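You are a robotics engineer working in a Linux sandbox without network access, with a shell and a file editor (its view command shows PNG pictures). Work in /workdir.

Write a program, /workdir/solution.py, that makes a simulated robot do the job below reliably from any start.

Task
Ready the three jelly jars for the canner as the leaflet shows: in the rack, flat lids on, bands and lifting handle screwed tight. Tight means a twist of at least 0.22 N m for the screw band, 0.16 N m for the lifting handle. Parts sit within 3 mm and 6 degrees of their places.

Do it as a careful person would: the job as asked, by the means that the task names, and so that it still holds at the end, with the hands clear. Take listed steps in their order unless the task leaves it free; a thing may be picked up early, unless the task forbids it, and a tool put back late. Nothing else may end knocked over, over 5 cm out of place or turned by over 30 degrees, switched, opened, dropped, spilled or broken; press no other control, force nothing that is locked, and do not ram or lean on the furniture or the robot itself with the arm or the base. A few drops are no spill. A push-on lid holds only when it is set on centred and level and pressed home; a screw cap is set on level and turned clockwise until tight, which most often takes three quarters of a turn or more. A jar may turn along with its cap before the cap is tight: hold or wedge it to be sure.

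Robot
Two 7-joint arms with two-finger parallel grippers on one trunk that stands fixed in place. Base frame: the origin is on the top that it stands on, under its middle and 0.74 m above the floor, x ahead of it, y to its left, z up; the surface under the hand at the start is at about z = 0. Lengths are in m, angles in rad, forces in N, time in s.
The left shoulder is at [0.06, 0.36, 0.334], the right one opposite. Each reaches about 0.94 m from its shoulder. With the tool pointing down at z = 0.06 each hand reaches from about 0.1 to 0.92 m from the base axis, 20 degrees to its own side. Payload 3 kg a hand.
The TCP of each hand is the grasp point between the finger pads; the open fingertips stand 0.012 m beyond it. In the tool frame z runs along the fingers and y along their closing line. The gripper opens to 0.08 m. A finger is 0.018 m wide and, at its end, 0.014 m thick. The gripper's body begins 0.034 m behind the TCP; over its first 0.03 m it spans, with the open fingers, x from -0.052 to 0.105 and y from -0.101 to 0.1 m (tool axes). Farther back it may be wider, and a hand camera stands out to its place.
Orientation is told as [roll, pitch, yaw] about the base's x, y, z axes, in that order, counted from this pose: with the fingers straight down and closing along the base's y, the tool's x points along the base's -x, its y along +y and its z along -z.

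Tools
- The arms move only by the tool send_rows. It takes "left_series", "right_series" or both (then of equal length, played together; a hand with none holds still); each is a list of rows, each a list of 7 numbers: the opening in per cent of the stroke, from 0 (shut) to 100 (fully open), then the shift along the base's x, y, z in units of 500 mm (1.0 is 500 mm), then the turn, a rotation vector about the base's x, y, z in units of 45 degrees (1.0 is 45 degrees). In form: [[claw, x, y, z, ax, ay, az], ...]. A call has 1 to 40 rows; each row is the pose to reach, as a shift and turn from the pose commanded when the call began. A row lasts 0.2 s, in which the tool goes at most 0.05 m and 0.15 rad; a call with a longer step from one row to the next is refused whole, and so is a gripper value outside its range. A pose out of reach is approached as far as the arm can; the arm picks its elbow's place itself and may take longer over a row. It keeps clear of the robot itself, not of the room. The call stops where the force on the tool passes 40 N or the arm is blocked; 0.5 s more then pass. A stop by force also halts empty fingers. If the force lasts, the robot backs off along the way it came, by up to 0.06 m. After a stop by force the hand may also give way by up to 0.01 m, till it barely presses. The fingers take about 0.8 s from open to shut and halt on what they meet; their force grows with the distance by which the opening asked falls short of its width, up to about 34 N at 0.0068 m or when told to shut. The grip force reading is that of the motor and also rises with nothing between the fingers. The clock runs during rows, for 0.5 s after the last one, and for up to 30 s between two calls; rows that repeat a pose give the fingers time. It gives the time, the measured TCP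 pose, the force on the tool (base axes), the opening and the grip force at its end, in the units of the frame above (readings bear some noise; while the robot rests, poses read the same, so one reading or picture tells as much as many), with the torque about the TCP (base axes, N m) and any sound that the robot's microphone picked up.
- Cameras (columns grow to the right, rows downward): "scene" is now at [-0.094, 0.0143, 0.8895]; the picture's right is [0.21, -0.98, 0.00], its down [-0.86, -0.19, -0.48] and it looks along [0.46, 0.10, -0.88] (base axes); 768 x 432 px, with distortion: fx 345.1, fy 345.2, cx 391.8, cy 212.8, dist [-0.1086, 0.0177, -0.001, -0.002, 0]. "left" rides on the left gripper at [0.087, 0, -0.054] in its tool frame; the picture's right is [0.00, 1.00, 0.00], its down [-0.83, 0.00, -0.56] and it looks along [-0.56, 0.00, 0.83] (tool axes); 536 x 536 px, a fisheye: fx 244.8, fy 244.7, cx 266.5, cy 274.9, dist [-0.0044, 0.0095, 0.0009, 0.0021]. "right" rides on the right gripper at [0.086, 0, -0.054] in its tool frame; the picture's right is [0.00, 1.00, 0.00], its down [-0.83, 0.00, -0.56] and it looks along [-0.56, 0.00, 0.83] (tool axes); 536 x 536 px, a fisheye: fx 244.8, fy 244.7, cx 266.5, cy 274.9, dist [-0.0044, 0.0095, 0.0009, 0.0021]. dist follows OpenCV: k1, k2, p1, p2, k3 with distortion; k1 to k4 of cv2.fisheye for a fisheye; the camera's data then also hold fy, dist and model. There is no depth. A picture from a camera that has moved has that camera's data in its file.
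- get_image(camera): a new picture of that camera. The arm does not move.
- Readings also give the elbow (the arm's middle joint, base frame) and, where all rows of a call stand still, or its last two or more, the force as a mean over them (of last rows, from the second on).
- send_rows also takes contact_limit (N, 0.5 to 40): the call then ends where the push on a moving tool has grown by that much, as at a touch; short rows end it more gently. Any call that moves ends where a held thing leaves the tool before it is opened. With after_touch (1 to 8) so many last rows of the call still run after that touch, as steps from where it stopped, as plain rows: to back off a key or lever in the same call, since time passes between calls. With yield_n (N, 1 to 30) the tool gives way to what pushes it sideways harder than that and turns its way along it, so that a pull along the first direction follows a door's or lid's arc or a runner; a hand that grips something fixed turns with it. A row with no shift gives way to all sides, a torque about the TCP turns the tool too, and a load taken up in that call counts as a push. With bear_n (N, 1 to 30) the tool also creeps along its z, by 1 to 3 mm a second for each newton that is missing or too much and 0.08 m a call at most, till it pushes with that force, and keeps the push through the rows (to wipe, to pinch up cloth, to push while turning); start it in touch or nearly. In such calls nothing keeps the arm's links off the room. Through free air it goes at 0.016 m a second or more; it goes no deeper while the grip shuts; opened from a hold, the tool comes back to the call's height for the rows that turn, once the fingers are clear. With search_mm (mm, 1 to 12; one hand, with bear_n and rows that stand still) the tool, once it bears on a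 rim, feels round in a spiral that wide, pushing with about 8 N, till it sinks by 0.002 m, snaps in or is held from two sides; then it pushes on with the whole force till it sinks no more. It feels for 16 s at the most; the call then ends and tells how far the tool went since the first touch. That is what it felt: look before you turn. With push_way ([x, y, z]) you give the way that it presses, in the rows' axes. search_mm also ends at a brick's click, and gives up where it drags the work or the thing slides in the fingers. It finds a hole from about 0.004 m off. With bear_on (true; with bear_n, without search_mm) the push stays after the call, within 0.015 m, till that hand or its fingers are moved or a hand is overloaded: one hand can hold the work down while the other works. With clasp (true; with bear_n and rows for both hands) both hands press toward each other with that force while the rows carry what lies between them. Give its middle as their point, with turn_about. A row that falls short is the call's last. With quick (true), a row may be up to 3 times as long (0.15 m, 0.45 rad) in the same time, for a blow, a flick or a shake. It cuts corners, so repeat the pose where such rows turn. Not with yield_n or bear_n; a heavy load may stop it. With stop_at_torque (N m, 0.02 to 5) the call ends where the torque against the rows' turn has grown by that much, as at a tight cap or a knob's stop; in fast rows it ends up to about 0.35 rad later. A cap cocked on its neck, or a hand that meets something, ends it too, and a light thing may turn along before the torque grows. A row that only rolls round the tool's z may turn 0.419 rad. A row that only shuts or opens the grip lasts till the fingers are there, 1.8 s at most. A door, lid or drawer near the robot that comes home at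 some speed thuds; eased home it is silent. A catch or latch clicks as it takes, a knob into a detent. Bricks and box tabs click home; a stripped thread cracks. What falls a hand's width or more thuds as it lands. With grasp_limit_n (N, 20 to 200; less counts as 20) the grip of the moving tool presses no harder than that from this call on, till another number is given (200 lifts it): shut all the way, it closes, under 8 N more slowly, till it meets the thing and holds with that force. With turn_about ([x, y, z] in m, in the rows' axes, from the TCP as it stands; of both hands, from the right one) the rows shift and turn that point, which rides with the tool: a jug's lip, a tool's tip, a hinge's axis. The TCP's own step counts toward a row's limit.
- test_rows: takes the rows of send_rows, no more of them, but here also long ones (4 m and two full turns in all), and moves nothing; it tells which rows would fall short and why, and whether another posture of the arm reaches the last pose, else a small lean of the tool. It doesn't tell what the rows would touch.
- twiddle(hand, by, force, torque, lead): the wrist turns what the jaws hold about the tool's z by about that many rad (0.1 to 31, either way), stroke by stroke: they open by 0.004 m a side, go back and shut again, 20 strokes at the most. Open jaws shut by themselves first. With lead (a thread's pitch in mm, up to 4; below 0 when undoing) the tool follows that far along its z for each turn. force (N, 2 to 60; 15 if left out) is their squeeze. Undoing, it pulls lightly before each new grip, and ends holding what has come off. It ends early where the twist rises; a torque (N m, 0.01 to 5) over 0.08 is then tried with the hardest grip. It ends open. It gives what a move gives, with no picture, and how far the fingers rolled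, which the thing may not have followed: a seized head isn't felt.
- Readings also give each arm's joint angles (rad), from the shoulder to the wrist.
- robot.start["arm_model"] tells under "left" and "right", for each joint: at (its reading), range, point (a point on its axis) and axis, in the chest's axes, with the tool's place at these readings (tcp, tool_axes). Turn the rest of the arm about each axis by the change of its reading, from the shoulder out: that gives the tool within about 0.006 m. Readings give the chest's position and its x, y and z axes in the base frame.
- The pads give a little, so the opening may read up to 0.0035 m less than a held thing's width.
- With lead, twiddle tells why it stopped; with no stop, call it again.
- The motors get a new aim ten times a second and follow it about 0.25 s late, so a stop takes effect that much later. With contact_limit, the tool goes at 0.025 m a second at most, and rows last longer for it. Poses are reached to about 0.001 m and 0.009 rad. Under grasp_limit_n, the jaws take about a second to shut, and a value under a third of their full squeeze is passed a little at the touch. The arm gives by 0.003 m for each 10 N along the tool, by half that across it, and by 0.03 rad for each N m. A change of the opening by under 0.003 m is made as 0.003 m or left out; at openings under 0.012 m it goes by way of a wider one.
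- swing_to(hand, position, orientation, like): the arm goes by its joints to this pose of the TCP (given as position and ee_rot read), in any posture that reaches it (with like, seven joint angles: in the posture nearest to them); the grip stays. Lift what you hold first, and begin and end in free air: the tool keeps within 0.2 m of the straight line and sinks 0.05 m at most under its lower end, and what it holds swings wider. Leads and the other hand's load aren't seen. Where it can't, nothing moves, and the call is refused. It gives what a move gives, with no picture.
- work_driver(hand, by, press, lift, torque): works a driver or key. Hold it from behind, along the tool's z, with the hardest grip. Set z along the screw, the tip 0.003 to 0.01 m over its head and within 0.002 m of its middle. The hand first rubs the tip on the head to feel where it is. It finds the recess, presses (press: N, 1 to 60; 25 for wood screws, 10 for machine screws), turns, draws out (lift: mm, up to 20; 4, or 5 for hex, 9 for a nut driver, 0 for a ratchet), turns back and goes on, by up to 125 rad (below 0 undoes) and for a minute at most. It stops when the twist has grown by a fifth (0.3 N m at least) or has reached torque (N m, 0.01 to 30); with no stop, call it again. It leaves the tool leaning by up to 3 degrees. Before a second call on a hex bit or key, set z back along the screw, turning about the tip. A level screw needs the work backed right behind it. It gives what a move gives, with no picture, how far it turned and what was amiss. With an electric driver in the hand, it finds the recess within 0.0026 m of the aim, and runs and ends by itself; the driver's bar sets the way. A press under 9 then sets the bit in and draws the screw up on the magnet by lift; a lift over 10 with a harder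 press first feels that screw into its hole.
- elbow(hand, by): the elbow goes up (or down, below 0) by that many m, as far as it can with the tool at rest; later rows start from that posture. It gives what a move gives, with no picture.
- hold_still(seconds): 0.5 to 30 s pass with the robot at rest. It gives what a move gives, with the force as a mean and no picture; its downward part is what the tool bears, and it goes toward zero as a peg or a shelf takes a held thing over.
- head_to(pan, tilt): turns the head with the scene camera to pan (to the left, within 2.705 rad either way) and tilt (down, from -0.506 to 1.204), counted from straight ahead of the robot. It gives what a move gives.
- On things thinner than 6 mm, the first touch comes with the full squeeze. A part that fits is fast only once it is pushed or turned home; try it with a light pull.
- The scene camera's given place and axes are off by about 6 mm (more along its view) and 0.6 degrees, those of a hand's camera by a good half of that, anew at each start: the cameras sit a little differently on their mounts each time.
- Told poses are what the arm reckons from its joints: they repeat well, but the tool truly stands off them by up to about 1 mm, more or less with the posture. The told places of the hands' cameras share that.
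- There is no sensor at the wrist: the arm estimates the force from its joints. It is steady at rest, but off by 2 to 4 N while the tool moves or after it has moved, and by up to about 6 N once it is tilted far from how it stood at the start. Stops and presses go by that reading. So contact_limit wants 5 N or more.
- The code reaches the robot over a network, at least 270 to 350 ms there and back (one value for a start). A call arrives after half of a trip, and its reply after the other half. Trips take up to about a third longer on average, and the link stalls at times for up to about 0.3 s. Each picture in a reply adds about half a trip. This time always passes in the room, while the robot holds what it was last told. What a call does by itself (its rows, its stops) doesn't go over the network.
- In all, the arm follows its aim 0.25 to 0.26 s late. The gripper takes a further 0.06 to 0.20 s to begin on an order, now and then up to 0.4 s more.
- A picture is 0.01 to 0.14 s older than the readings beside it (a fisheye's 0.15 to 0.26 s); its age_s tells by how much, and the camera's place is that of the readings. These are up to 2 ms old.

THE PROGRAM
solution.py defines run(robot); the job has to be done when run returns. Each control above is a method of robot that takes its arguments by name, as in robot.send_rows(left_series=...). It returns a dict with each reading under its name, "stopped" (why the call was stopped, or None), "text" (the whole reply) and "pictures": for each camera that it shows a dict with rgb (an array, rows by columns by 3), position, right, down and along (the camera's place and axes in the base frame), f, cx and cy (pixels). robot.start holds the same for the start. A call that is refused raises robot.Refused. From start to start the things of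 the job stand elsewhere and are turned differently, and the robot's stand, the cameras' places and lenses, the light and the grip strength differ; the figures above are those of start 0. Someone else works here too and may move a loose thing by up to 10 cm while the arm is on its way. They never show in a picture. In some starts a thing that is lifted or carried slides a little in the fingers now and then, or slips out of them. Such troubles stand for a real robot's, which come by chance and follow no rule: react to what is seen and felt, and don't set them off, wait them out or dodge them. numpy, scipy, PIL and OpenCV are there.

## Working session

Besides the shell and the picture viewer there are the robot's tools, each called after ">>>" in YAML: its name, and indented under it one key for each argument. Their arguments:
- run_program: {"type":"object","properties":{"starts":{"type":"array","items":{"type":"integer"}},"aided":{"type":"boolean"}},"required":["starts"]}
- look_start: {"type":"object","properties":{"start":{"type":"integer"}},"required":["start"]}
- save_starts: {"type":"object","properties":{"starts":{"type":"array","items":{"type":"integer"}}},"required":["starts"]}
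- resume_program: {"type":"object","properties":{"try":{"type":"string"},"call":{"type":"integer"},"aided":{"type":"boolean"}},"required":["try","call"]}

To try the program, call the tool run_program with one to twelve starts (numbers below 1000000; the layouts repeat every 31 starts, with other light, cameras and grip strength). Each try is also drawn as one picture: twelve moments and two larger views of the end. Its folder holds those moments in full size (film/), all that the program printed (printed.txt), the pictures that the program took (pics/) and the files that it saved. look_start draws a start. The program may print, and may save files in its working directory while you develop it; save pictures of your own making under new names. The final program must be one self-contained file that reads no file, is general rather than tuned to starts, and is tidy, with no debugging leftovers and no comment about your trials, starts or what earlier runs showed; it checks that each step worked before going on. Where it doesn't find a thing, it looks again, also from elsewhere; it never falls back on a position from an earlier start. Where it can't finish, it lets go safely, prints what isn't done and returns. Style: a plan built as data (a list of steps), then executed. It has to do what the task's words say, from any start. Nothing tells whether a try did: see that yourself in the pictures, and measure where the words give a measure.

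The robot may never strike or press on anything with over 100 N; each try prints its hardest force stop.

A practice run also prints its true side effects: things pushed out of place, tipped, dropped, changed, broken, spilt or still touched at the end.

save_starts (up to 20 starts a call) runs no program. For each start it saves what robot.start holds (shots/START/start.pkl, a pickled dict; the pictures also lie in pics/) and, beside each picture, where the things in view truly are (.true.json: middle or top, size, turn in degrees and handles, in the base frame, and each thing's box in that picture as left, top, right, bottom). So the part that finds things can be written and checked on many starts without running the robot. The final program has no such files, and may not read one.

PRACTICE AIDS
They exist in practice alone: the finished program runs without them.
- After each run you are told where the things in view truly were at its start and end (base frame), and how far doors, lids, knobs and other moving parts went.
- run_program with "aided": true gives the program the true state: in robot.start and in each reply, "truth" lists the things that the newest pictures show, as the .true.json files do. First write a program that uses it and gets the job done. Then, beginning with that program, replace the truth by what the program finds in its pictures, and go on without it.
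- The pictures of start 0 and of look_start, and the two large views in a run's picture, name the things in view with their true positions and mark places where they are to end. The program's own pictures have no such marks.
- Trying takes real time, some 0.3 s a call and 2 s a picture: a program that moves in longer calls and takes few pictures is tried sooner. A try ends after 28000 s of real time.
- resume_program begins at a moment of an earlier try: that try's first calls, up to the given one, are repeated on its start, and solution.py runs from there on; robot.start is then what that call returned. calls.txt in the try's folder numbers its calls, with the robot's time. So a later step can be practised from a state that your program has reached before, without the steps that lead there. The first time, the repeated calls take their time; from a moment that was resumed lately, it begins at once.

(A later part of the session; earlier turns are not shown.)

```bash
cd /workdir; cat dev/src/00_head* dev/src/05_const* dev/src/40_world*
```

```text
"""Ready three jelly jars for the canner: into the rack, lids on, bands and lifting handle tight."""

from collections import namedtuple
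from functools import cached_property

import cv2
import numpy as np
from scipy.optimize import least_squares
from scipy.spatial.transform import Rotation

# --------------------------------------------------------------------------- sizes (m)

STROKE = 0.08
ROW_SHIFT, ROW_TURN = 0.5, np.pi / 4.0
FELT_CHROMA = (-0.08, -0.33)
RACK_RADIUS, RACK_FLOOR, CUP_SPREAD, CUP_RIM, HOLE_SPREAD = 0.086, 0.003, 0.0522, 0.026, 0.0161
BOARD_TOP, PEDESTAL_TOP = 0.012, 0.027
CARRY_HEIGHT = 0.085
ARM_GIVE = 0.00033

# --------------------------------------------------------------------------- what stands on the table

TABLE = block((-1.0, -2.0, -1.0), (2.0, 2.0, 0.0))
TRAVEL_FLOOR = block((-1.0, -2.0, -1.0), (2.0, 2.0, CARRY_HEIGHT - 0.005))
MAST = capsule(np.zeros(3), np.array([-0.1, 0.0, 0.9]), 0.06)
TRUNK = swollen([MAST], 0.1)
STUD = 3


class Trouble(Exception):
    """A step did not work out as planned."""


class Thing:
    """One jar, lid, band or handle; place is its cup, or the stud, once it is there."""

    def __init__(self, kind, pose, views, score):
        self.kind, self.pose, self.views, self.score = kind, pose, views, score
        self.place = None

    @property
    def middle(self):
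        return self.pose[:3, 3]


class World:
    """Everything that the pictures have shown so far; doubts are the spots where things may have changed since."""

    def __init__(self, scene):
        self.rack = frame(spot_rack([scene])[0])
        self.far = self.left = 0.0
        self.measure_table([scene])
        self.boards, self.leaflet, self.pedestals = {}, None, []
        self.things, self.doubts = [], []
        self.turned, self.tight = [0.0] * (STUD + 1), [False] * (STUD + 1)

    def measure_table(self, views):
        self.far = table_edge(views, self.rack, X, self.rack[0, 3] + 0.34)
        self.left = table_edge(views, self.rack, Y, max(self.rack[1, 3] + 0.4, 0.5))

    def measure_fixtures(self, views):
        """Finds the boards and the leaflet; tells whether all of them showed."""
        low, high = (0.05, self.rack[1, 3] - 0.6), (self.far, self.left)
        boards = {board: board.find(views, low, high) for board in (JAR_BOARD, LID_BOARD)}
        leaflet, score = LEAFLET.find(views, self.rack)
        log("fixtures", [(p[:2, 3], s) for p, s in boards.values()], leaflet[:2, 3], score)  # dev
        if min(score, *(found[1] for found in boards.values())) < 0.25:
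            return False
        self.boards, self.leaflet = {board: found[0] for board, found in boards.items()}, leaflet
        return True

    def room(self):
        """The walls at the table's far and left edges, with the window sill and the breaker box."""
        far, left = self.far, self.left
        return [MAST, block((far, -2.0, 0.0), (far + 1.0, 2.0, 2.0)),
                block((far - 0.05, -2.0, 0.2), (far + 1.0, left - 0.7, 2.0)),
                block((-1.0, left, 0.0), (2.0, left + 1.0, 2.0)),
                block((far - 0.58, left - 0.085, 0.47), (far - 0.24, left + 1.0, 2.0)),
                block((far - 0.56, left - 0.115, 0.65), (far - 0.49, left + 1.0, 0.82))]

    def ground(self):
        return [TABLE] + [board.solids(pose)[0] for board, pose in self.boards.items()]

    def standing(self, without=()):
        """What stands on the table; until that is known, the room that it may take up."""
        if self.leaflet is None:
            return [block((0.1, -2.0, 0.0), (2.0, 2.0, 0.125)), block((self.rack[0, 3] + 0.2, -2.0, 0.0), (2.0, 2.0, 0.27))]
        solids = RACK.solids(self.rack) + LEAFLET.solids(self.leaflet) + self.pedestals
        solids += [solid for board, pose in self.boards.items() for solid in board.solids(pose)[1:]]
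        return solids + [solid for thing in self.things if thing not in without for solid in thing.kind.solids(thing.pose)]

    def solids(self, without=()):
        return self.ground() + self.room() + self.standing(without)

    # ---- the rack and what is in it

    def placed(self, kind, place):
        return next((thing for thing in self.things if thing.kind is kind and thing.place == place), None)

    def loose(self, kind):
        return [thing for thing in self.things if thing.kind is kind and thing.place is None]

    def stack(self, place):
        return [thing for kind in KINDS for thing in [self.placed(kind, place)] if thing]

    def seat(self, kind, place):
        """Where a thing's middle belongs as it is put in place."""
        below = [thing for thing in self.stack(place) if KINDS.index(thing.kind) < KINDS.index(kind)]
        spot = below[-1].middle if below else carry(self.rack, np.vstack([CUPS, np.zeros(3)]))[place]
        return np.array([*spot[:2], kind.seat])

    def height(self, kind, place):
        """How high a placed thing's middle is, by how far it has been screwed down."""
        thread = kind.thread
        return np.interp(self.turned[place], (0.0, thread.turn), (kind.seat, thread.home)) if thread else kind.seat

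    def move_rack(self, pose):
        for thing in self.things:
            if thing.place is not None:
                thing.pose = pose @ inverse(self.rack) @ thing.pose
        self.rack = pose

    def cup_colours(self, views, racks, cup):
        """How much of a cup's mouth shows jelly, and how much a lid, for each pose of the rack."""
        return [seen(views, name, carry(racks, CUPS[cup] + ring(0.015, height, 16))).mean(-1)
                for name, height in (("jelly", 0.0545), ("gold", 0.064))]

    def locate_rack(self, views):
        """Finds the rack again by its rim, and its turn by what its cups hold; tells whether it shows."""
        before = self.rack
        for wide in (False, True):
            if wide:
                middle = spot_rack(views, before[:3, 3] - 0.24, before[:3, 3] + 0.24)[0]
                self.move_rack(frame(middle, before[:3, :3]))
            pose, score = fit(views, RACK, self.rack, motions=sliding, hiders=self.standing())
            log("     rack rim", (pose[:2, 3] - before[:2, 3]) * 1000, score)  # dev
            if score > 0.4:
                break
        else:
            self.move_rack(before)
            return False
        turns = np.radians(np.arange(-60.0, 60.0, 1.0))
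        poses, score = pose @ spin(Z, turns), -0.7 * np.abs(turns)
        for cup in range(3):
            if self.placed(JAR, cup):
                score += np.maximum(*self.cup_colours(views, poses, cup))
            else:
                light = [seen(views, "light", carry(poses, (HOLES[cup][:, None] + ring(radius, 0.0, 4)).reshape(-1, 3)))
                         for radius in (0.0015, 0.0055)]
                score += np.clip(3.0 * (light[1] - light[0]) * (np.minimum(*light) > 0.0), -1.0, 1.0).mean(-1)
        log("     rack turn", np.degrees(turns[np.argmax(score)]), score.max())  # dev
        pose = poses[np.argmax(score)]
        empty = [cup for cup in range(3) if not self.placed(JAR, cup)]
        self.move_rack(fit_holes(views, pose, empty) if empty else pose)
        check("rack", self.rack)  # dev
        return True

    def hiders_of(self, thing):
        """What may hide part of a placed thing."""
        own = [other for other in self.stack(thing.place) if KINDS.index(other.kind) <= KINDS.index(thing.kind)]
        return RACK.solids(self.rack)[2:] + [
            solid for other in self.things if other not in own for solid in other.kind.solids(other.pose)]

    def locate_stack(self, views, cup):
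        """Finds the top of what stands in a cup exactly; tells whether it is there."""
        stack = self.stack(cup)
        top, look = stack[-1], LOOK_IN_PLACE[stack[-1].kind]
        pose, score = slide_onto(views, look, top.pose, self.hiders_of(top))
        log("     stack", cup, top.kind.name, (pose[:2, 3] - top.middle[:2]) * 1000, score)  # dev
        check(top.kind.name, pose)  # dev
        if score < 0.8 * look.least_fit:
            return False
        for thing in stack:
            thing.pose = frame((*pose[:2, 3], thing.middle[2]))
        return True

    def locate_place(self, views, place):
        """Finds an empty cup, the stud, or the top of what stands in a cup; tells whether the views show it."""
        if not self.stack(place):
            return self.locate_rack(views)
        return self.locate_stack(views, place) or self.locate_rack(views) and self.locate_stack(views, place)

    def still_placed(self, thing, views):
        """Whether the views show a placed thing sitting level on what is under it; its place is made exact."""
        kind, look, hiders = thing.kind, LOOK_IN_PLACE[thing.kind], self.hiders_of(thing)
        level, score = slide_onto(views, look, thing.pose, hiders)
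        tipped, tipped_score = fit(views, look, level, (0.004, 0.003, 0.002, 0.0015), tipping, hiders)
        off = level[:2, 3] - self.seat(kind, thing.place)[:2]
        log("     placed?", kind.name, "off", off * 1000, "moved", (level[:2, 3] - thing.middle[:2]) * 1000, "score %.2f tipped %.2f tilt %.1f" % (score, tipped_score, np.degrees(tilt_of(tipped))))  # dev
        check(kind.name, level)  # dev
        askew = tilt_of(tipped) > np.radians(5.5) and tipped_score > score + 0.12
        if askew or score < 0.8 * look.least_fit or np.linalg.norm(off) > kind.play:
            return False
        for each in self.stack(thing.place) if kind is BAND else [thing]:
            each.pose = frame((*level[:2, 3], each.middle[2]))
        return True

    def review_rack(self, views):
        """Whatever no longer shows in its place is no longer counted as being there."""
        if not self.locate_rack(views):
            raise Trouble("the rack does not show")
        for cup in range(3):
            jelly, gold = self.cup_colours(views, self.rack, cup)
            log("     cup", cup, jelly, gold)  # dev
            for thing in self.stack(cup)[::-1]:
                lidded = gold > 0.5 * jelly + 0.15
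                shows = {JAR: jelly + gold > 0.3, LID: lidded}.get(thing.kind, True)
                if shows and (thing.kind is JAR and lidded or self.locate_stack(views, cup) or thing.kind is not BAND):
                    break
                self.things.remove(thing)
        for handle in self.stack(STUD):
            if not self.still_placed(handle, views):
                self.things.remove(handle)

    def in_the_way(self, kind, place):
        """The loose things that lie on a place or close by it."""
        column = self.seat(kind, place) + np.linspace(kind.bottom, 0.1, 12)[:, None] * Z
        return [thing for thing in self.things if thing.place is None
                and clearance(column, thing.kind.solids(thing.pose)) < kind.parts[0][0] + 0.006]

    def adopt(self, thing, views):
        """Counts a thing as placed if it sits level where one of its kind belongs next."""
        kind, pose = thing.kind, thing.pose
        for place in [STUD] if kind is HANDLE else range(3):
            off = thing.middle - self.seat(kind, place)
            if len(self.stack(place)) == KINDS.index(kind) % STUD and np.linalg.norm(off) < 0.015 and tilt_of(pose) < 0.3:
                thing.place, thing.pose = place, frame((*pose[:2, 3], self.height(kind, place)))
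                if self.still_placed(thing, views):
                    return
                thing.place, thing.pose = None, pose

    # ---- loose things

    def refine(self, thing, view):
        """Makes a loose thing's pose exact by a close view."""
        kind, views = thing.kind, thing.views[-4:] + [view]
        hiders = self.hiders() + [
            solid for other in self.things if other is not thing for solid in other.kind.solids(other.pose)]
        near = slide_onto([view], kind, thing.pose, hiders)[0]
        pose = kind.settle(views, best_fit(views, kind, [thing.pose, near], hiders=hiders)[0], hiders)
        exact, score = fit([view], kind, pose, (0.003, 0.002, 0.0015), sliding, hiders)
        log("     near", kind.name, (near[:2, 3] - thing.middle[:2]) * 1000, (pose[:3, 3] - thing.middle) * 1000, (exact - pose)[:2, 3] * 1000, "%.2f" % score)  # dev
        if score < 0.75 * kind.least_fit or np.linalg.norm(exact - pose) > 0.004:
            raise Trouble(f"the {kind.name} is not where it was seen")
        thing.pose, thing.views = exact, views
        check(kind.name, thing.pose)  # dev

    def hiders(self):
        return LEAFLET.solids(self.leaflet) + [solid for board, pose in self.boards.items() for solid in board.solids(pose)]

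    def unmoved(self, thing, views):
        pose, score = fit(views, thing.kind, thing.pose, (0.005, 0.003, 0.002), sliding, self.hiders())
        return score > thing.kind.least_fit and np.linalg.norm(pose[:3, 3] - thing.middle) < 0.003

    def search(self, views, middle, radius):
        """Brings what is known of the loose things round a point up to date; one at that point is measured anew."""
        area, hiders = Area(middle, radius, self.leaflet, self.rack), self.hiders()
        old = [thing for thing in self.things if thing.place is None and area.holds(thing.middle[None])[0]
               and not (np.linalg.norm((thing.middle - middle)[:2]) > 0.03 and self.unmoved(thing, views))]
        self.things = [thing for thing in self.things if thing not in old]
        for kind in KINDS:
            guesses = kind.guesses(views, area) + [[thing.pose] for thing in old if thing.kind is kind]
            for pose, score in sorted((kind.fit(views, poses, hiders) for poses in guesses), key=lambda f: -f[1]):
                rivals = [thing for thing in self.things if thing.kind is kind]
                apart = min((np.linalg.norm(thing.middle - pose[:3, 3]) for thing in rivals), default=1.0)
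                log("   found", kind.name, pose[:3, 3], "tilt %.0f" % np.degrees(tilt_of(pose)), "%.2f" % score, "apart %.3f" % apart)  # dev
                if score < kind.least_fit or apart < 0.025:
                    continue
                pose = kind.settle(views, pose, hiders)
                if clearance(carry(pose, kind.points()), LEAFLET.solids(self.leaflet) + [TABLE]) < -0.007:
                    continue
                if len(rivals) == kind.count:
                    weakest = min(rivals, key=lambda thing: thing.score + (thing.place is not None))
                    if weakest.place is not None or score < weakest.score + 0.03:
                        continue
                    self.things.remove(weakest)
                thing = Thing(kind, pose, views, score)
                self.things.append(thing)
                self.adopt(thing, views)
                check(kind.name, thing.pose)  # dev
        for lid in self.loose(LID):
            if abs(lid.middle[2] + LID.bottom - PEDESTAL_TOP) < 1e-4 and clearance(lid.middle[None], self.pedestals) > 0.01:
                self.pedestals.append(Solid(frame(lid.middle * (1.0, 1.0, 0.0)), (0.017, PEDESTAL_TOP - 0.001)))

    def free_spots(self, views, without=()):
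        """Points of bare felt, each with the room that it has round it."""
        spots = grid(np.arange(0.16, 0.56, 0.035), self.rack[1, 3] + np.arange(-0.49, 0.5, 0.035), (0.0,))
        bare = seen(views, "felt", spots[:, None] + np.vstack([ring(0.02, 0.0, 6), ring(0.045, 0.0, 12)])).mean(-1)
        room = clearance(spots[:, None] + 0.008 * Z, self.solids(without)[1:], most=0.12)
        return spots[(bare > 0.85) & (room > 0.05)], room[(bare > 0.85) & (room > 0.05)]
```

```bash
cd /workdir; cat dev/src/50_hand*
```

```text
# --------------------------------------------------------------------------- one arm at work

Move = namedtuple("Move", "cost hand way q opening grip", defaults=[None])

ROLL_STEP = 0.2


def lifted(poses, points):
    """Pose(s) raised, if need be, till the given points of the tool frame are at carrying height."""
    short = CARRY_HEIGHT - carry(poses, points)[..., 2].min(-1)
    return shifted(poses, np.maximum(short, 0.0)[..., None] * Z)


def pulled_taut(path, advance):
    """The same way without the corners that it can skip, and the others drawn in joint by joint while it stays clear."""
    path, ahead = path[:1], path[1:]
    while ahead:
        last = next((k for k in range(len(ahead) - 1, 0, -1) if advance(path[-1], ahead[k]) is ahead[k]), 0)
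        path, ahead = path + [ahead[last]], ahead[last + 1:]
    for share in (0.7, 0.5, 0.3):
        for k in range(1, len(path) - 1):
            for joint in np.eye(len(path[k])):
                pull = share * joint * ((path[k - 1] + path[k + 1]) / 2.0 - path[k])
                via = path[k] + pull
                if np.abs(pull).max() > 0.05 and all(advance(end, via) is via for end in (path[k - 1], path[k + 1])):
                    path[k] = via
    return path


def find_path(start, goal, advance):
    """Grows a tree from each end till they meet. advance(a, b) tells how far the straight way is clear."""
    chance, trees = np.random.default_rng(0), ([[start]], [[goal]])
    for tries in range(400):
        spread = 0.25 + tries / 500.0 if tries else 0.0
        target = start + chance.random() * (goal - start) + spread * chance.normal(size=len(start))
        for tree in trees[::(-1) ** tries]:
            branch = min(tree, key=lambda branch: np.linalg.norm(branch[-1] - target))
            target = advance(branch[-1], target)
            tree.append(branch + [target])
        if trees[0][-1][-1] is trees[1][-1][-1]:
            return pulled_taut(trees[0][-1] + trees[1][-1][-2::-1], advance)[1:]
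    return None


class Hand:
    """Moves one arm clear of everything known, and keeps its last readings."""

    def __init__(self, robot, side, world):
        self.robot, self.side, self.world = robot, side, world
        self.chain = Chain(robot.start["arm_model"][side], np.array(robot.start["chest position"]))
        self.other = None
        self.opening = STROKE
        self.held, self.held_width = None, 0.0
        self.grip = None
        self.read(robot.start)
        self.rest, self.parked = self.q, False
        self.mount = inverse(self.pose) @ camera_pose(robot.start["pictures"][side])
        self.felt, self.calibrated = None, False
        self.refused = []

    def read(self, reply):
        side = self.side
        axes = Rotation.from_euler("xyz", reply[side + "_ee_rot"]).as_matrix() @ TOOL_DOWN
        self.pose = frame(reply[side + "_position"], axes)
        self.q = np.array(reply[side + "_joint angles"], float)
        self.width, self.squeeze = reply[side + "_grip_width"], reply[side + "_grip_force"]
        self.push = reply[side + "_force"][2]
        self.stopped, self.clock = reply["stopped"], reply["clock"]
        log_reply(side, reply)  # dev

    def command(self, control, **arguments):
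        """Calls the robot, and notices if what the hand held is gone."""
        self.read(control(**arguments))
        self.parked = False
        if self.held and self.width < self.held_width - 0.008:
            name, self.held = self.held.kind.name, None
            self.world.doubts.append(self.pose[:3, 3])
            raise Trouble(f"the {name} is no longer between the fingers")

    def outline(self):
        """Points of the gripper and of what it holds, in the tool frame."""
        points = hand_points(max(self.width, self.opening))[0]
        return np.vstack([points, carry(self.grip, self.held.kind.points())]) if self.held else points

    # ---- planning

    def obstacle(self):
        """The arm as the other one has to reckon with it: it is parked before that moves, unless it holds something."""
        if self.held:
            return self.chain.solids(self.q) + self.held.kind.solids(self.pose @ self.grip)
        return self.chain.solids(self.rest)

    def surroundings(self, without=()):
        return self.world.solids(without) + swollen(self.other.obstacle(), 0.015)

    def column(self):
        return swollen(self.chain.column(), 0.028)

    def arm_gap(self, q, solids):
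        """The room that the links have, beyond the distance that the robot keeps from itself."""
        balls, radii = self.chain.place(q)[1], self.chain.radii
        others = solids + swollen(self.other.obstacle(), 0.036)
        return np.minimum(clearance(balls, others, radii), clearance(balls[..., 8:, :], self.column(), radii[8:] + 0.02))

    def tightness(self, poses, opening, without=(), slack=0.0):
        """A cost for how near the gripper comes to things at each pose; infinite where it may touch them."""
        points, margins = hand_points(opening)
        points, ground = carry(poses, points), self.world.ground()
        low = clearance(points, ground, margins, 0.005) + slack
        cost = np.where(low > 0.0004, 2.0 * (1.0 - ramp(low, 0.0, 0.005)) ** 2, np.inf)
        others = self.surroundings(without)[len(ground):] + self.column()
        near = clearance(points[low > 0.0004], others, margins, 0.015) + slack
        cost[low > 0.0004] += np.where(near > 0.0015, 5.0 * (1.0 - ramp(near, 0.0, 0.015)) ** 2, np.inf)
        return cost

    def rank(self, poses, costs, solids, last=None):
        """The poses in reach, best first, each with its best posture: (cost, pose index, q)."""
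        index, q = self.chain.postures(poses, last)
        margin = self.chain.margin(q)
        index, q, margin = index[margin > 0.1], q[margin > 0.1], margin[margin > 0.1]
        cost = (costs[index] + 8.0 * np.maximum(0.4 - margin, 0.0) + 0.5 * np.abs(q[:, 2]) + 0.4 * np.abs(q[:, 4])
                + 2.0 * np.maximum(np.abs(q[:, 2]) - 1.2, 0.0) + 3.0 * np.maximum(np.abs(q[:, 4]) - 1.5, 0.0)
                + np.abs(q - self.q) @ (0.3, 0.3, 0.3, 0.3, 0.2, 0.2, 0.1))
        for refused in self.refused:
            cost += 20.0 * (np.linalg.norm((q - refused)[:, :6], axis=1) < 0.4)
        best = np.argsort(cost)[:2500]
        index, q, gap = index[best], q[best], self.arm_gap(q[best], solids)
        cost = cost[best] + 30.0 * np.maximum(0.05 - gap, 0.0) + 50.0 * np.maximum(0.11 - self.chain.agility(q), 0.0)
        cost[gap < 0.005] = np.inf
        order = np.argsort(cost)
        first = order[np.sort(np.unique(index[order], return_index=True)[1])]
        return [(cost[k], index[k], q[k]) for k in first if np.isfinite(cost[k])]

    def follow(self, q, poses, solids):
        """The postures in which rows take the tool on through the poses, as far as the arm can go."""
        postures = []
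        for pose in poses:
            q = self.chain.follow(q, pose)
            if q is None or self.chain.margin(q) < 0.06 or self.chain.agility(q) < 0.05:
                break
            if self.arm_gap(q[None], solids)[0] < 0.0:
                break
            postures.append(q)
        return postures

    def rolled(self, q, pose, sense, solids):
        """The postures through which the upright tool can turn clockwise (sense 1) or the other way (-1)."""
        return self.follow(q, spin(Z, -sense * ROLL_STEP * np.arange(1, 28), pose[:3, 3]) @ pose, solids)[:-1]

    def plan(self, goals, costs, way_of, opening, without=()):
        """The best Move that takes the tool along the way to one of the goals and off again, or None."""
        costs = costs + self.tightness(goals, opening, without)
        best = np.argsort(costs)[:300]
        best = best[np.isfinite(costs[best])]
        if not len(best):
            return None
        ways, solids = np.stack(way_of(goals[best]), 1), self.surroundings(without)
        costs = costs[best] + 0.5 * self.tightness(ways, opening, without).max(1)
        for cost, k, q in self.rank(ways[:, 0], costs, solids)[:12]:
            if len(self.follow(q, ways[k], solids)) == len(ways[k]):
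                return Move(cost, self, ways[k], q, opening)
        return None

    def spare_room(self, q, solids):
        """For each posture, what is left beyond the margins round the hand, at the links and at the joints."""
        points = carry(self.chain.place(q)[0], self.outline())
        return np.stack([clearance(points, solids) - 0.02, clearance(points, [TRAVEL_FLOOR] + self.column()),
                         clearance(points, TRUNK), self.arm_gap(q, solids) - 0.01, 0.1 * (self.chain.margin(q) - 0.12)], -1)

    def route(self, goal):
        """Postures that lead from here to the goal, keeping the margins as far as both ends do; None if none do."""
        solids = self.surroundings()
        least = np.minimum(self.spare_room(np.array([self.q, goal]), solids).min(0), 0.0) - 0.003

        def advance(a, b):
            q = np.linspace(a, b, int(np.abs(b - a).max() / 0.06) + 3)
            clear = (self.spare_room(q, solids) > least).all(-1)
            return b if clear.all() else q[int(0.7 * np.argmin(clear))]

        return find_path(self.q, goal, advance)

    # ---- moving

    def swing(self, q, halvings=3):
        """Goes to a posture by the joints. The robot refuses some long swings, above all with a load, but not their parts."""
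        pose = self.chain.place(q)[0]
        try:
            self.command(self.robot.swing_to, hand=self.side, position=pose[:3, 3].tolist(), like=q.tolist(),
                         orientation=Rotation.from_matrix(pose[:3, :3] @ TOOL_DOWN).as_euler("xyz").tolist())
        except self.robot.Refused as why:
            log("REFUSED", halvings, self.q.round(2), q.round(2), why)  # dev
            if not halvings:
                raise
            for part in ((self.q + q) / 2.0, q):
                self.swing(part, halvings - 1)
        self.expect(pose, 0.01)

    def travel(self, q):
        """Goes through free air to a posture; tells whether there was a way."""
        route = self.route(q)
        log("route", self.side, self.chain.place(q)[0][:3, 3], q.round(2), route and len(route), "held" if self.held else "free", route and "top %.2f" % max(self.chain.place(np.linspace(a, b, 9))[0][:, 2, 3].max() for a, b in zip([self.q] + route, route)))  # dev
        try:
            for leg in route or ():
                for via in np.linspace(self.q, leg, int(np.abs(leg - self.q)[:6].max() / 1.4) + 2)[1:]:
                    self.swing(via)
        except self.robot.Refused:
            route = None
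            self.leave_column()
        if route is None:
            self.refused.append(q)
        return route is not None

    def leave_column(self):
        """The robot starts no swing close by its own parts, so the hand goes forward from there."""
        points, ahead = self.outline(), shifted(self.pose, 0.03 * X + 0.01 * Z)
        near = clearance(carry(self.pose, points), self.column() + self.other.column()) < 0.02
        if near and clearance(carry(ahead, points), self.world.solids()) > 0.01:
            self.glide(ahead, tolerance=0.03)

    def expect(self, pose, tolerance):
        shift, turn = twist(self.pose, pose)
        if self.stopped or np.linalg.norm(shift) > tolerance or np.linalg.norm(turn) > 0.06:
            raise Trouble(f"the {self.side} hand did not get where it was sent ({self.stopped or 'it fell short'})")

    def go_to_best(self, poses, costs, gap=0.02):
        """Travels to the best of the poses that is clear and in reach; tells whether there was one."""
        solids = self.surroundings()
        clear = clearance(carry(poses, self.outline()), swollen(solids, gap) + self.column()) > 0.0
        return any(self.travel(q) for _, _, q in self.rank(poses[clear], costs[clear], solids)[:5])

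    def send(self, shifts, turns=None, **options):
        """Sends rows, given as shifts and rotation vectors from the pose last commanded."""
        turns = np.zeros_like(shifts) if turns is None else turns
        claw = np.full((len(shifts), 1), 100.0 * self.opening / STROKE)
        rows = np.hstack([claw, shifts / ROW_SHIFT, turns / ROW_TURN])
        self.command(self.robot.send_rows, **{self.side + "_series": rows.tolist()}, **options)

    def head_for(self, pose, pace, **options):
        """Moves the tool straight toward a pose, by at most pace metres a row."""
        shift, turn = twist(self.pose, pose)
        count = min(int(max(np.linalg.norm(shift) / pace, np.linalg.norm(turn) / 0.12)) + 1, 39)
        shares = np.append(np.arange(1, count + 1) / count, 1.0)[:, None]
        self.send(shares * shift, shares * turn, **options)

    def glide(self, pose, pace=0.03, tolerance=0.004):
        self.head_for(pose, pace)
        self.expect(pose, tolerance)

    def withdraw(self, pose):
        """Goes a short way through free air: straight, unless that would take the elbow too near the walls."""
        def gap(q):
            return clearance(self.chain.place(q)[1], self.world.room(), self.chain.radii)

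        q = self.chain.follow(self.q, pose)
        if q is not None and gap(q) < min(gap(self.q), 0.0):
            others = self.chain.postures(pose[None], self.q[6] + np.linspace(-1.0, 1.0, 41))[1]
            far = np.where(gap(others) > 0.0, np.linalg.norm(others - self.q, axis=1), np.inf)
            log("ELBOW", gap(self.q), gap(q), far.min(initial=np.inf))  # dev
            if far.min(initial=np.inf) < 1.0:
                self.swing(others[np.argmin(far)])
                return
        self.glide(pose, 0.025, 0.02)

    def line_up(self, pose, point):
        """Glides to a pose, then makes up for what the arm has missed at a point of the tool frame."""
        self.glide(pose, 0.015)
        for _ in range(3):
            miss = (carry(pose, [point]) - carry(self.pose, [point]))[0]
            log("     miss", miss * 1000)  # dev
            if np.linalg.norm(miss[:2]) > 0.0004:
                self.glide(shifted(self.pose, miss))

    def reach(self, pose):
        """Goes slowly into a grasp; a touch just short of it is near enough."""
        self.head_for(pose, 0.005, contact_limit=12.0)
        if self.stopped and np.linalg.norm(twist(self.pose, pose)[0]) < 0.003:
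            self.glide(backed(self.pose, 0.002))
        else:
            self.expect(pose, 0.004)

    def rise(self, by=0.0):
        """Goes straight up by that much, and in any case to carrying height."""
        self.withdraw(lifted(shifted(self.pose, by * Z), self.outline()))

    def roll(self, by, pace, **options):
        """Turns the upright tool clockwise as seen from above, or back if by is below zero; tells how far it went."""
        before, count, sense = self.pose, int(abs(by) / pace) + 1, np.sign(by)
        self.send(np.zeros((count, 3)), np.outer(np.arange(1, count + 1) / count, -by * Z), **options)
        return sense * (np.mod(turn_between(-sense * Z, before[:3, 0], self.pose[:3, 0]) + 0.3, 2.0 * np.pi) - 0.3)

    def room_to_roll(self, sense):
        return ROLL_STEP * len(self.rolled(self.q, self.pose, sense, self.world.room()))

    def bear(self, force, gap=0.0, **options):
        """Creeps down across a gap till the tool presses with that force."""
        self.send(np.zeros((int(gap / 0.0016) + 5, 3)), bear_n=force, push_way=[0.0, 0.0, -1.0], **options)

    def sink(self, gap):
        """Lowers the load across a gap till it rests on something. Friction in the joints may stall a light push."""
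        floor = self.pose[2, 3] - gap
        self.bear(9.0, gap)
        for _ in range(3):
            height = self.pose[2, 3]
            self.bear(12.0, max(height - floor, 0.0))
            if height - self.pose[2, 3] < 0.0015:
                break

    def press(self, force):
        """Sinks or rises till the arm's give makes the tool press down with that force, unless the pads slide."""
        height = self.pose[2, 3]
        for _ in range(2):
            if abs(force - self.push) > 3.0 and self.pose[2, 3] > height - 0.002:
                self.send(np.outer((0.35, 0.65, 0.85, 1.0, 1.0), ARM_GIVE * (self.push - force) * Z))

    def lift_off(self):
        """Rises a hair, since fingertips that touch the ground jam when they open or shut."""
        height = self.pose[2, 3]
        for _ in range(4):
            if self.pose[2, 3] < height + 0.0005:
                self.send(np.outer((1.0, 1.0), 0.0006 * Z))

    def set_fingers(self, opening):
        if opening != self.opening:
            self.opening = opening
            self.send(np.zeros((2, 3)))

    def shut_on(self, kind, tool):
        """Closes the fingers and checks by their opening that they hold the thing."""
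        self.set_fingers(0.0)
        if not -0.006 < self.width - kind.width(tool) < 0.003:
            self.set_fingers(min(self.width + 0.014, STROKE))
            raise Trouble(f"the fingers did not close on the {kind.name}")

    def grasp(self, thing, goal, grip):
        """Goes in to the goal and takes hold of a thing. For one that lies very flat, the fingertips feel for the ground."""
        self.reach(goal)
        if clearance(carry(goal, self.outline()), self.world.ground()) < 0.0012:
            self.bear(7.0)
            self.lift_off()
        self.shut_on(thing.kind, inverse(grip))
        self.held, self.held_width = thing, self.width
        self.grip = shifted(grip, (inverse(self.pose) @ goal)[:3, 3] * (1.0, 0.0, 1.0))

    def let_go(self):
        """Opens a little and draws the fingers off."""
        self.held = None
        self.set_fingers(min(self.width + 0.014, STROKE))
        self.withdraw(backed(self.pose, 0.04))

    # ---- looking

    def look(self):
        picture = self.robot.get_image(camera=self.side)["pictures"][self.side]
        keep_picture(self, picture)  # dev
        return View(picture, self.pose @ self.mount, self.pose, self.width, self.felt)

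    def viewpoints(self, target, distance, headings, leans):
        """Tool poses, by heading and lean, in which the camera looks at a point from that distance."""
        sight = self.mount[:3, 3] + distance * self.mount[:3, 2]
        return frame(target) @ spin(Z, headings)[:, None] @ spin(Y, leans) @ frame(axes=TOOL_DOWN) @ frame(-sight)

    def look_from(self, target, distance, heading, lean=0.0, leeway=0.8):
        """A picture of a point, along about the given heading; none if there is no such place."""
        headings, leans = heading + np.linspace(-leeway, leeway, 9), np.radians([-15.0, 0.0, 15.0, 30.0])
        poses = self.viewpoints(target, distance, headings, leans).reshape(-1, 4, 4)
        costs = 1.5 * np.abs(headings - heading)[:, None] + 4.0 * np.abs(leans - lean)
        return [self.past_load(self.look())] if self.go_to_best(poses, costs.ravel()) else []

    def look_at_other(self, hiders):
        """Pictures, from different sides, of the rack and of the handle that the other hand holds over it."""
        rack, views = self.world.rack[:3, 3], []
        poses = np.concatenate([self.viewpoints(rack + 0.08 * Z, distance, circle(24), np.radians([-30.0, -15.0, 0.0]))
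                                for distance in (0.26, 0.32)]).reshape(-1, 4, 4)
        eyes = (poses @ self.mount)[:, :3, 3]
        tube = carry(self.other.pose @ self.other.grip, np.linspace(-0.06, 0.03, 7)[:, None] * Z)
        costs = 20.0 * np.linalg.norm(eyes - rack, axis=1) + [20.0 * hidden(tube, eye, hiders).mean() for eye in eyes]
        while len(views) < 3 and self.go_to_best(poses, costs):
            views.append(self.look())
            costs = costs + 15.0 * (unit((eyes - rack)[:, :2]) @ unit((views[-1].eye - rack)[:2])) ** 4
        return views

    def past_load(self, view):
        """The view without the part that a held thing takes up."""
        if self.held:
            view.cover(carry(self.pose @ self.grip, self.held.kind.points()))
        return view

    def slips(self, pitches):
        """Poses of the held thing if it has pivoted between the pads by so many degrees, or slid toward their tips."""
        return self.pose @ np.array([shifted(spin(Y, np.radians(pitch)) @ self.grip, sag * Z)
                                     for pitch in pitches for sag in (0.0, 0.007)])

    def follow_slip(self, view):
        """Notes if the held thing has slid or pivoted between the pads by more than touch can make up for."""
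        kind, axes = self.held.kind, self.pose[:3, :3].T

        def between_pads(pose):
            ways = free_motions(pose, axes[1:], axes[1:2])
            ways[2, :3] = np.cross(ways[2, 3:], pose[:3, 3] - self.pose[:3, 3])
            return ways

        pose, score = best_fit([view], kind, self.slips((0.0, -12.0, 12.0, -24.0, 24.0)), motions=between_pads)
        slid = inverse(self.pose) @ pose @ inverse(self.grip)
        gross = abs(slid[2, 3]) > 0.006 or tilt_of(slid) > np.radians(13.0)
        log("     grip", kind.name, describe(self.grip), "slid", describe(slid @ frame(axes=TOOL_DOWN)), "%.2f -> %.2f" % (agreement([view], kind, self.pose @ self.grip), score))  # dev
        check(kind.name + " by touch", self.pose @ self.grip, self.pose)  # dev
        if gross and score > max(agreement([view], kind, self.pose @ self.grip) + 0.25, kind.least_fit):
            self.grip = shifted(slid, -slid[1, 3] * Y) @ self.grip
            check(kind.name + " after SLIP", self.pose @ self.grip, self.pose)  # dev

    def park(self):
        """Waits out at its own side, with the hand high."""
        if not self.parked:
            out = np.sign(self.chain.shoulder[1])
            spots = grid((0.36, 0.44), out * np.array([0.56, 0.48, 0.4, 0.32, 0.24]), (0.34,))
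            poses = frame(spots, TOOL_DOWN)[:, None] @ spin(Z, np.radians([-90.0, 0.0, 90.0]))
            self.go_to_best(poses.reshape(-1, 4, 4), np.repeat(-12.0 * np.abs(spots[:, 1]), 3), gap=0.04)
            self.rest, self.parked = self.q, True
```

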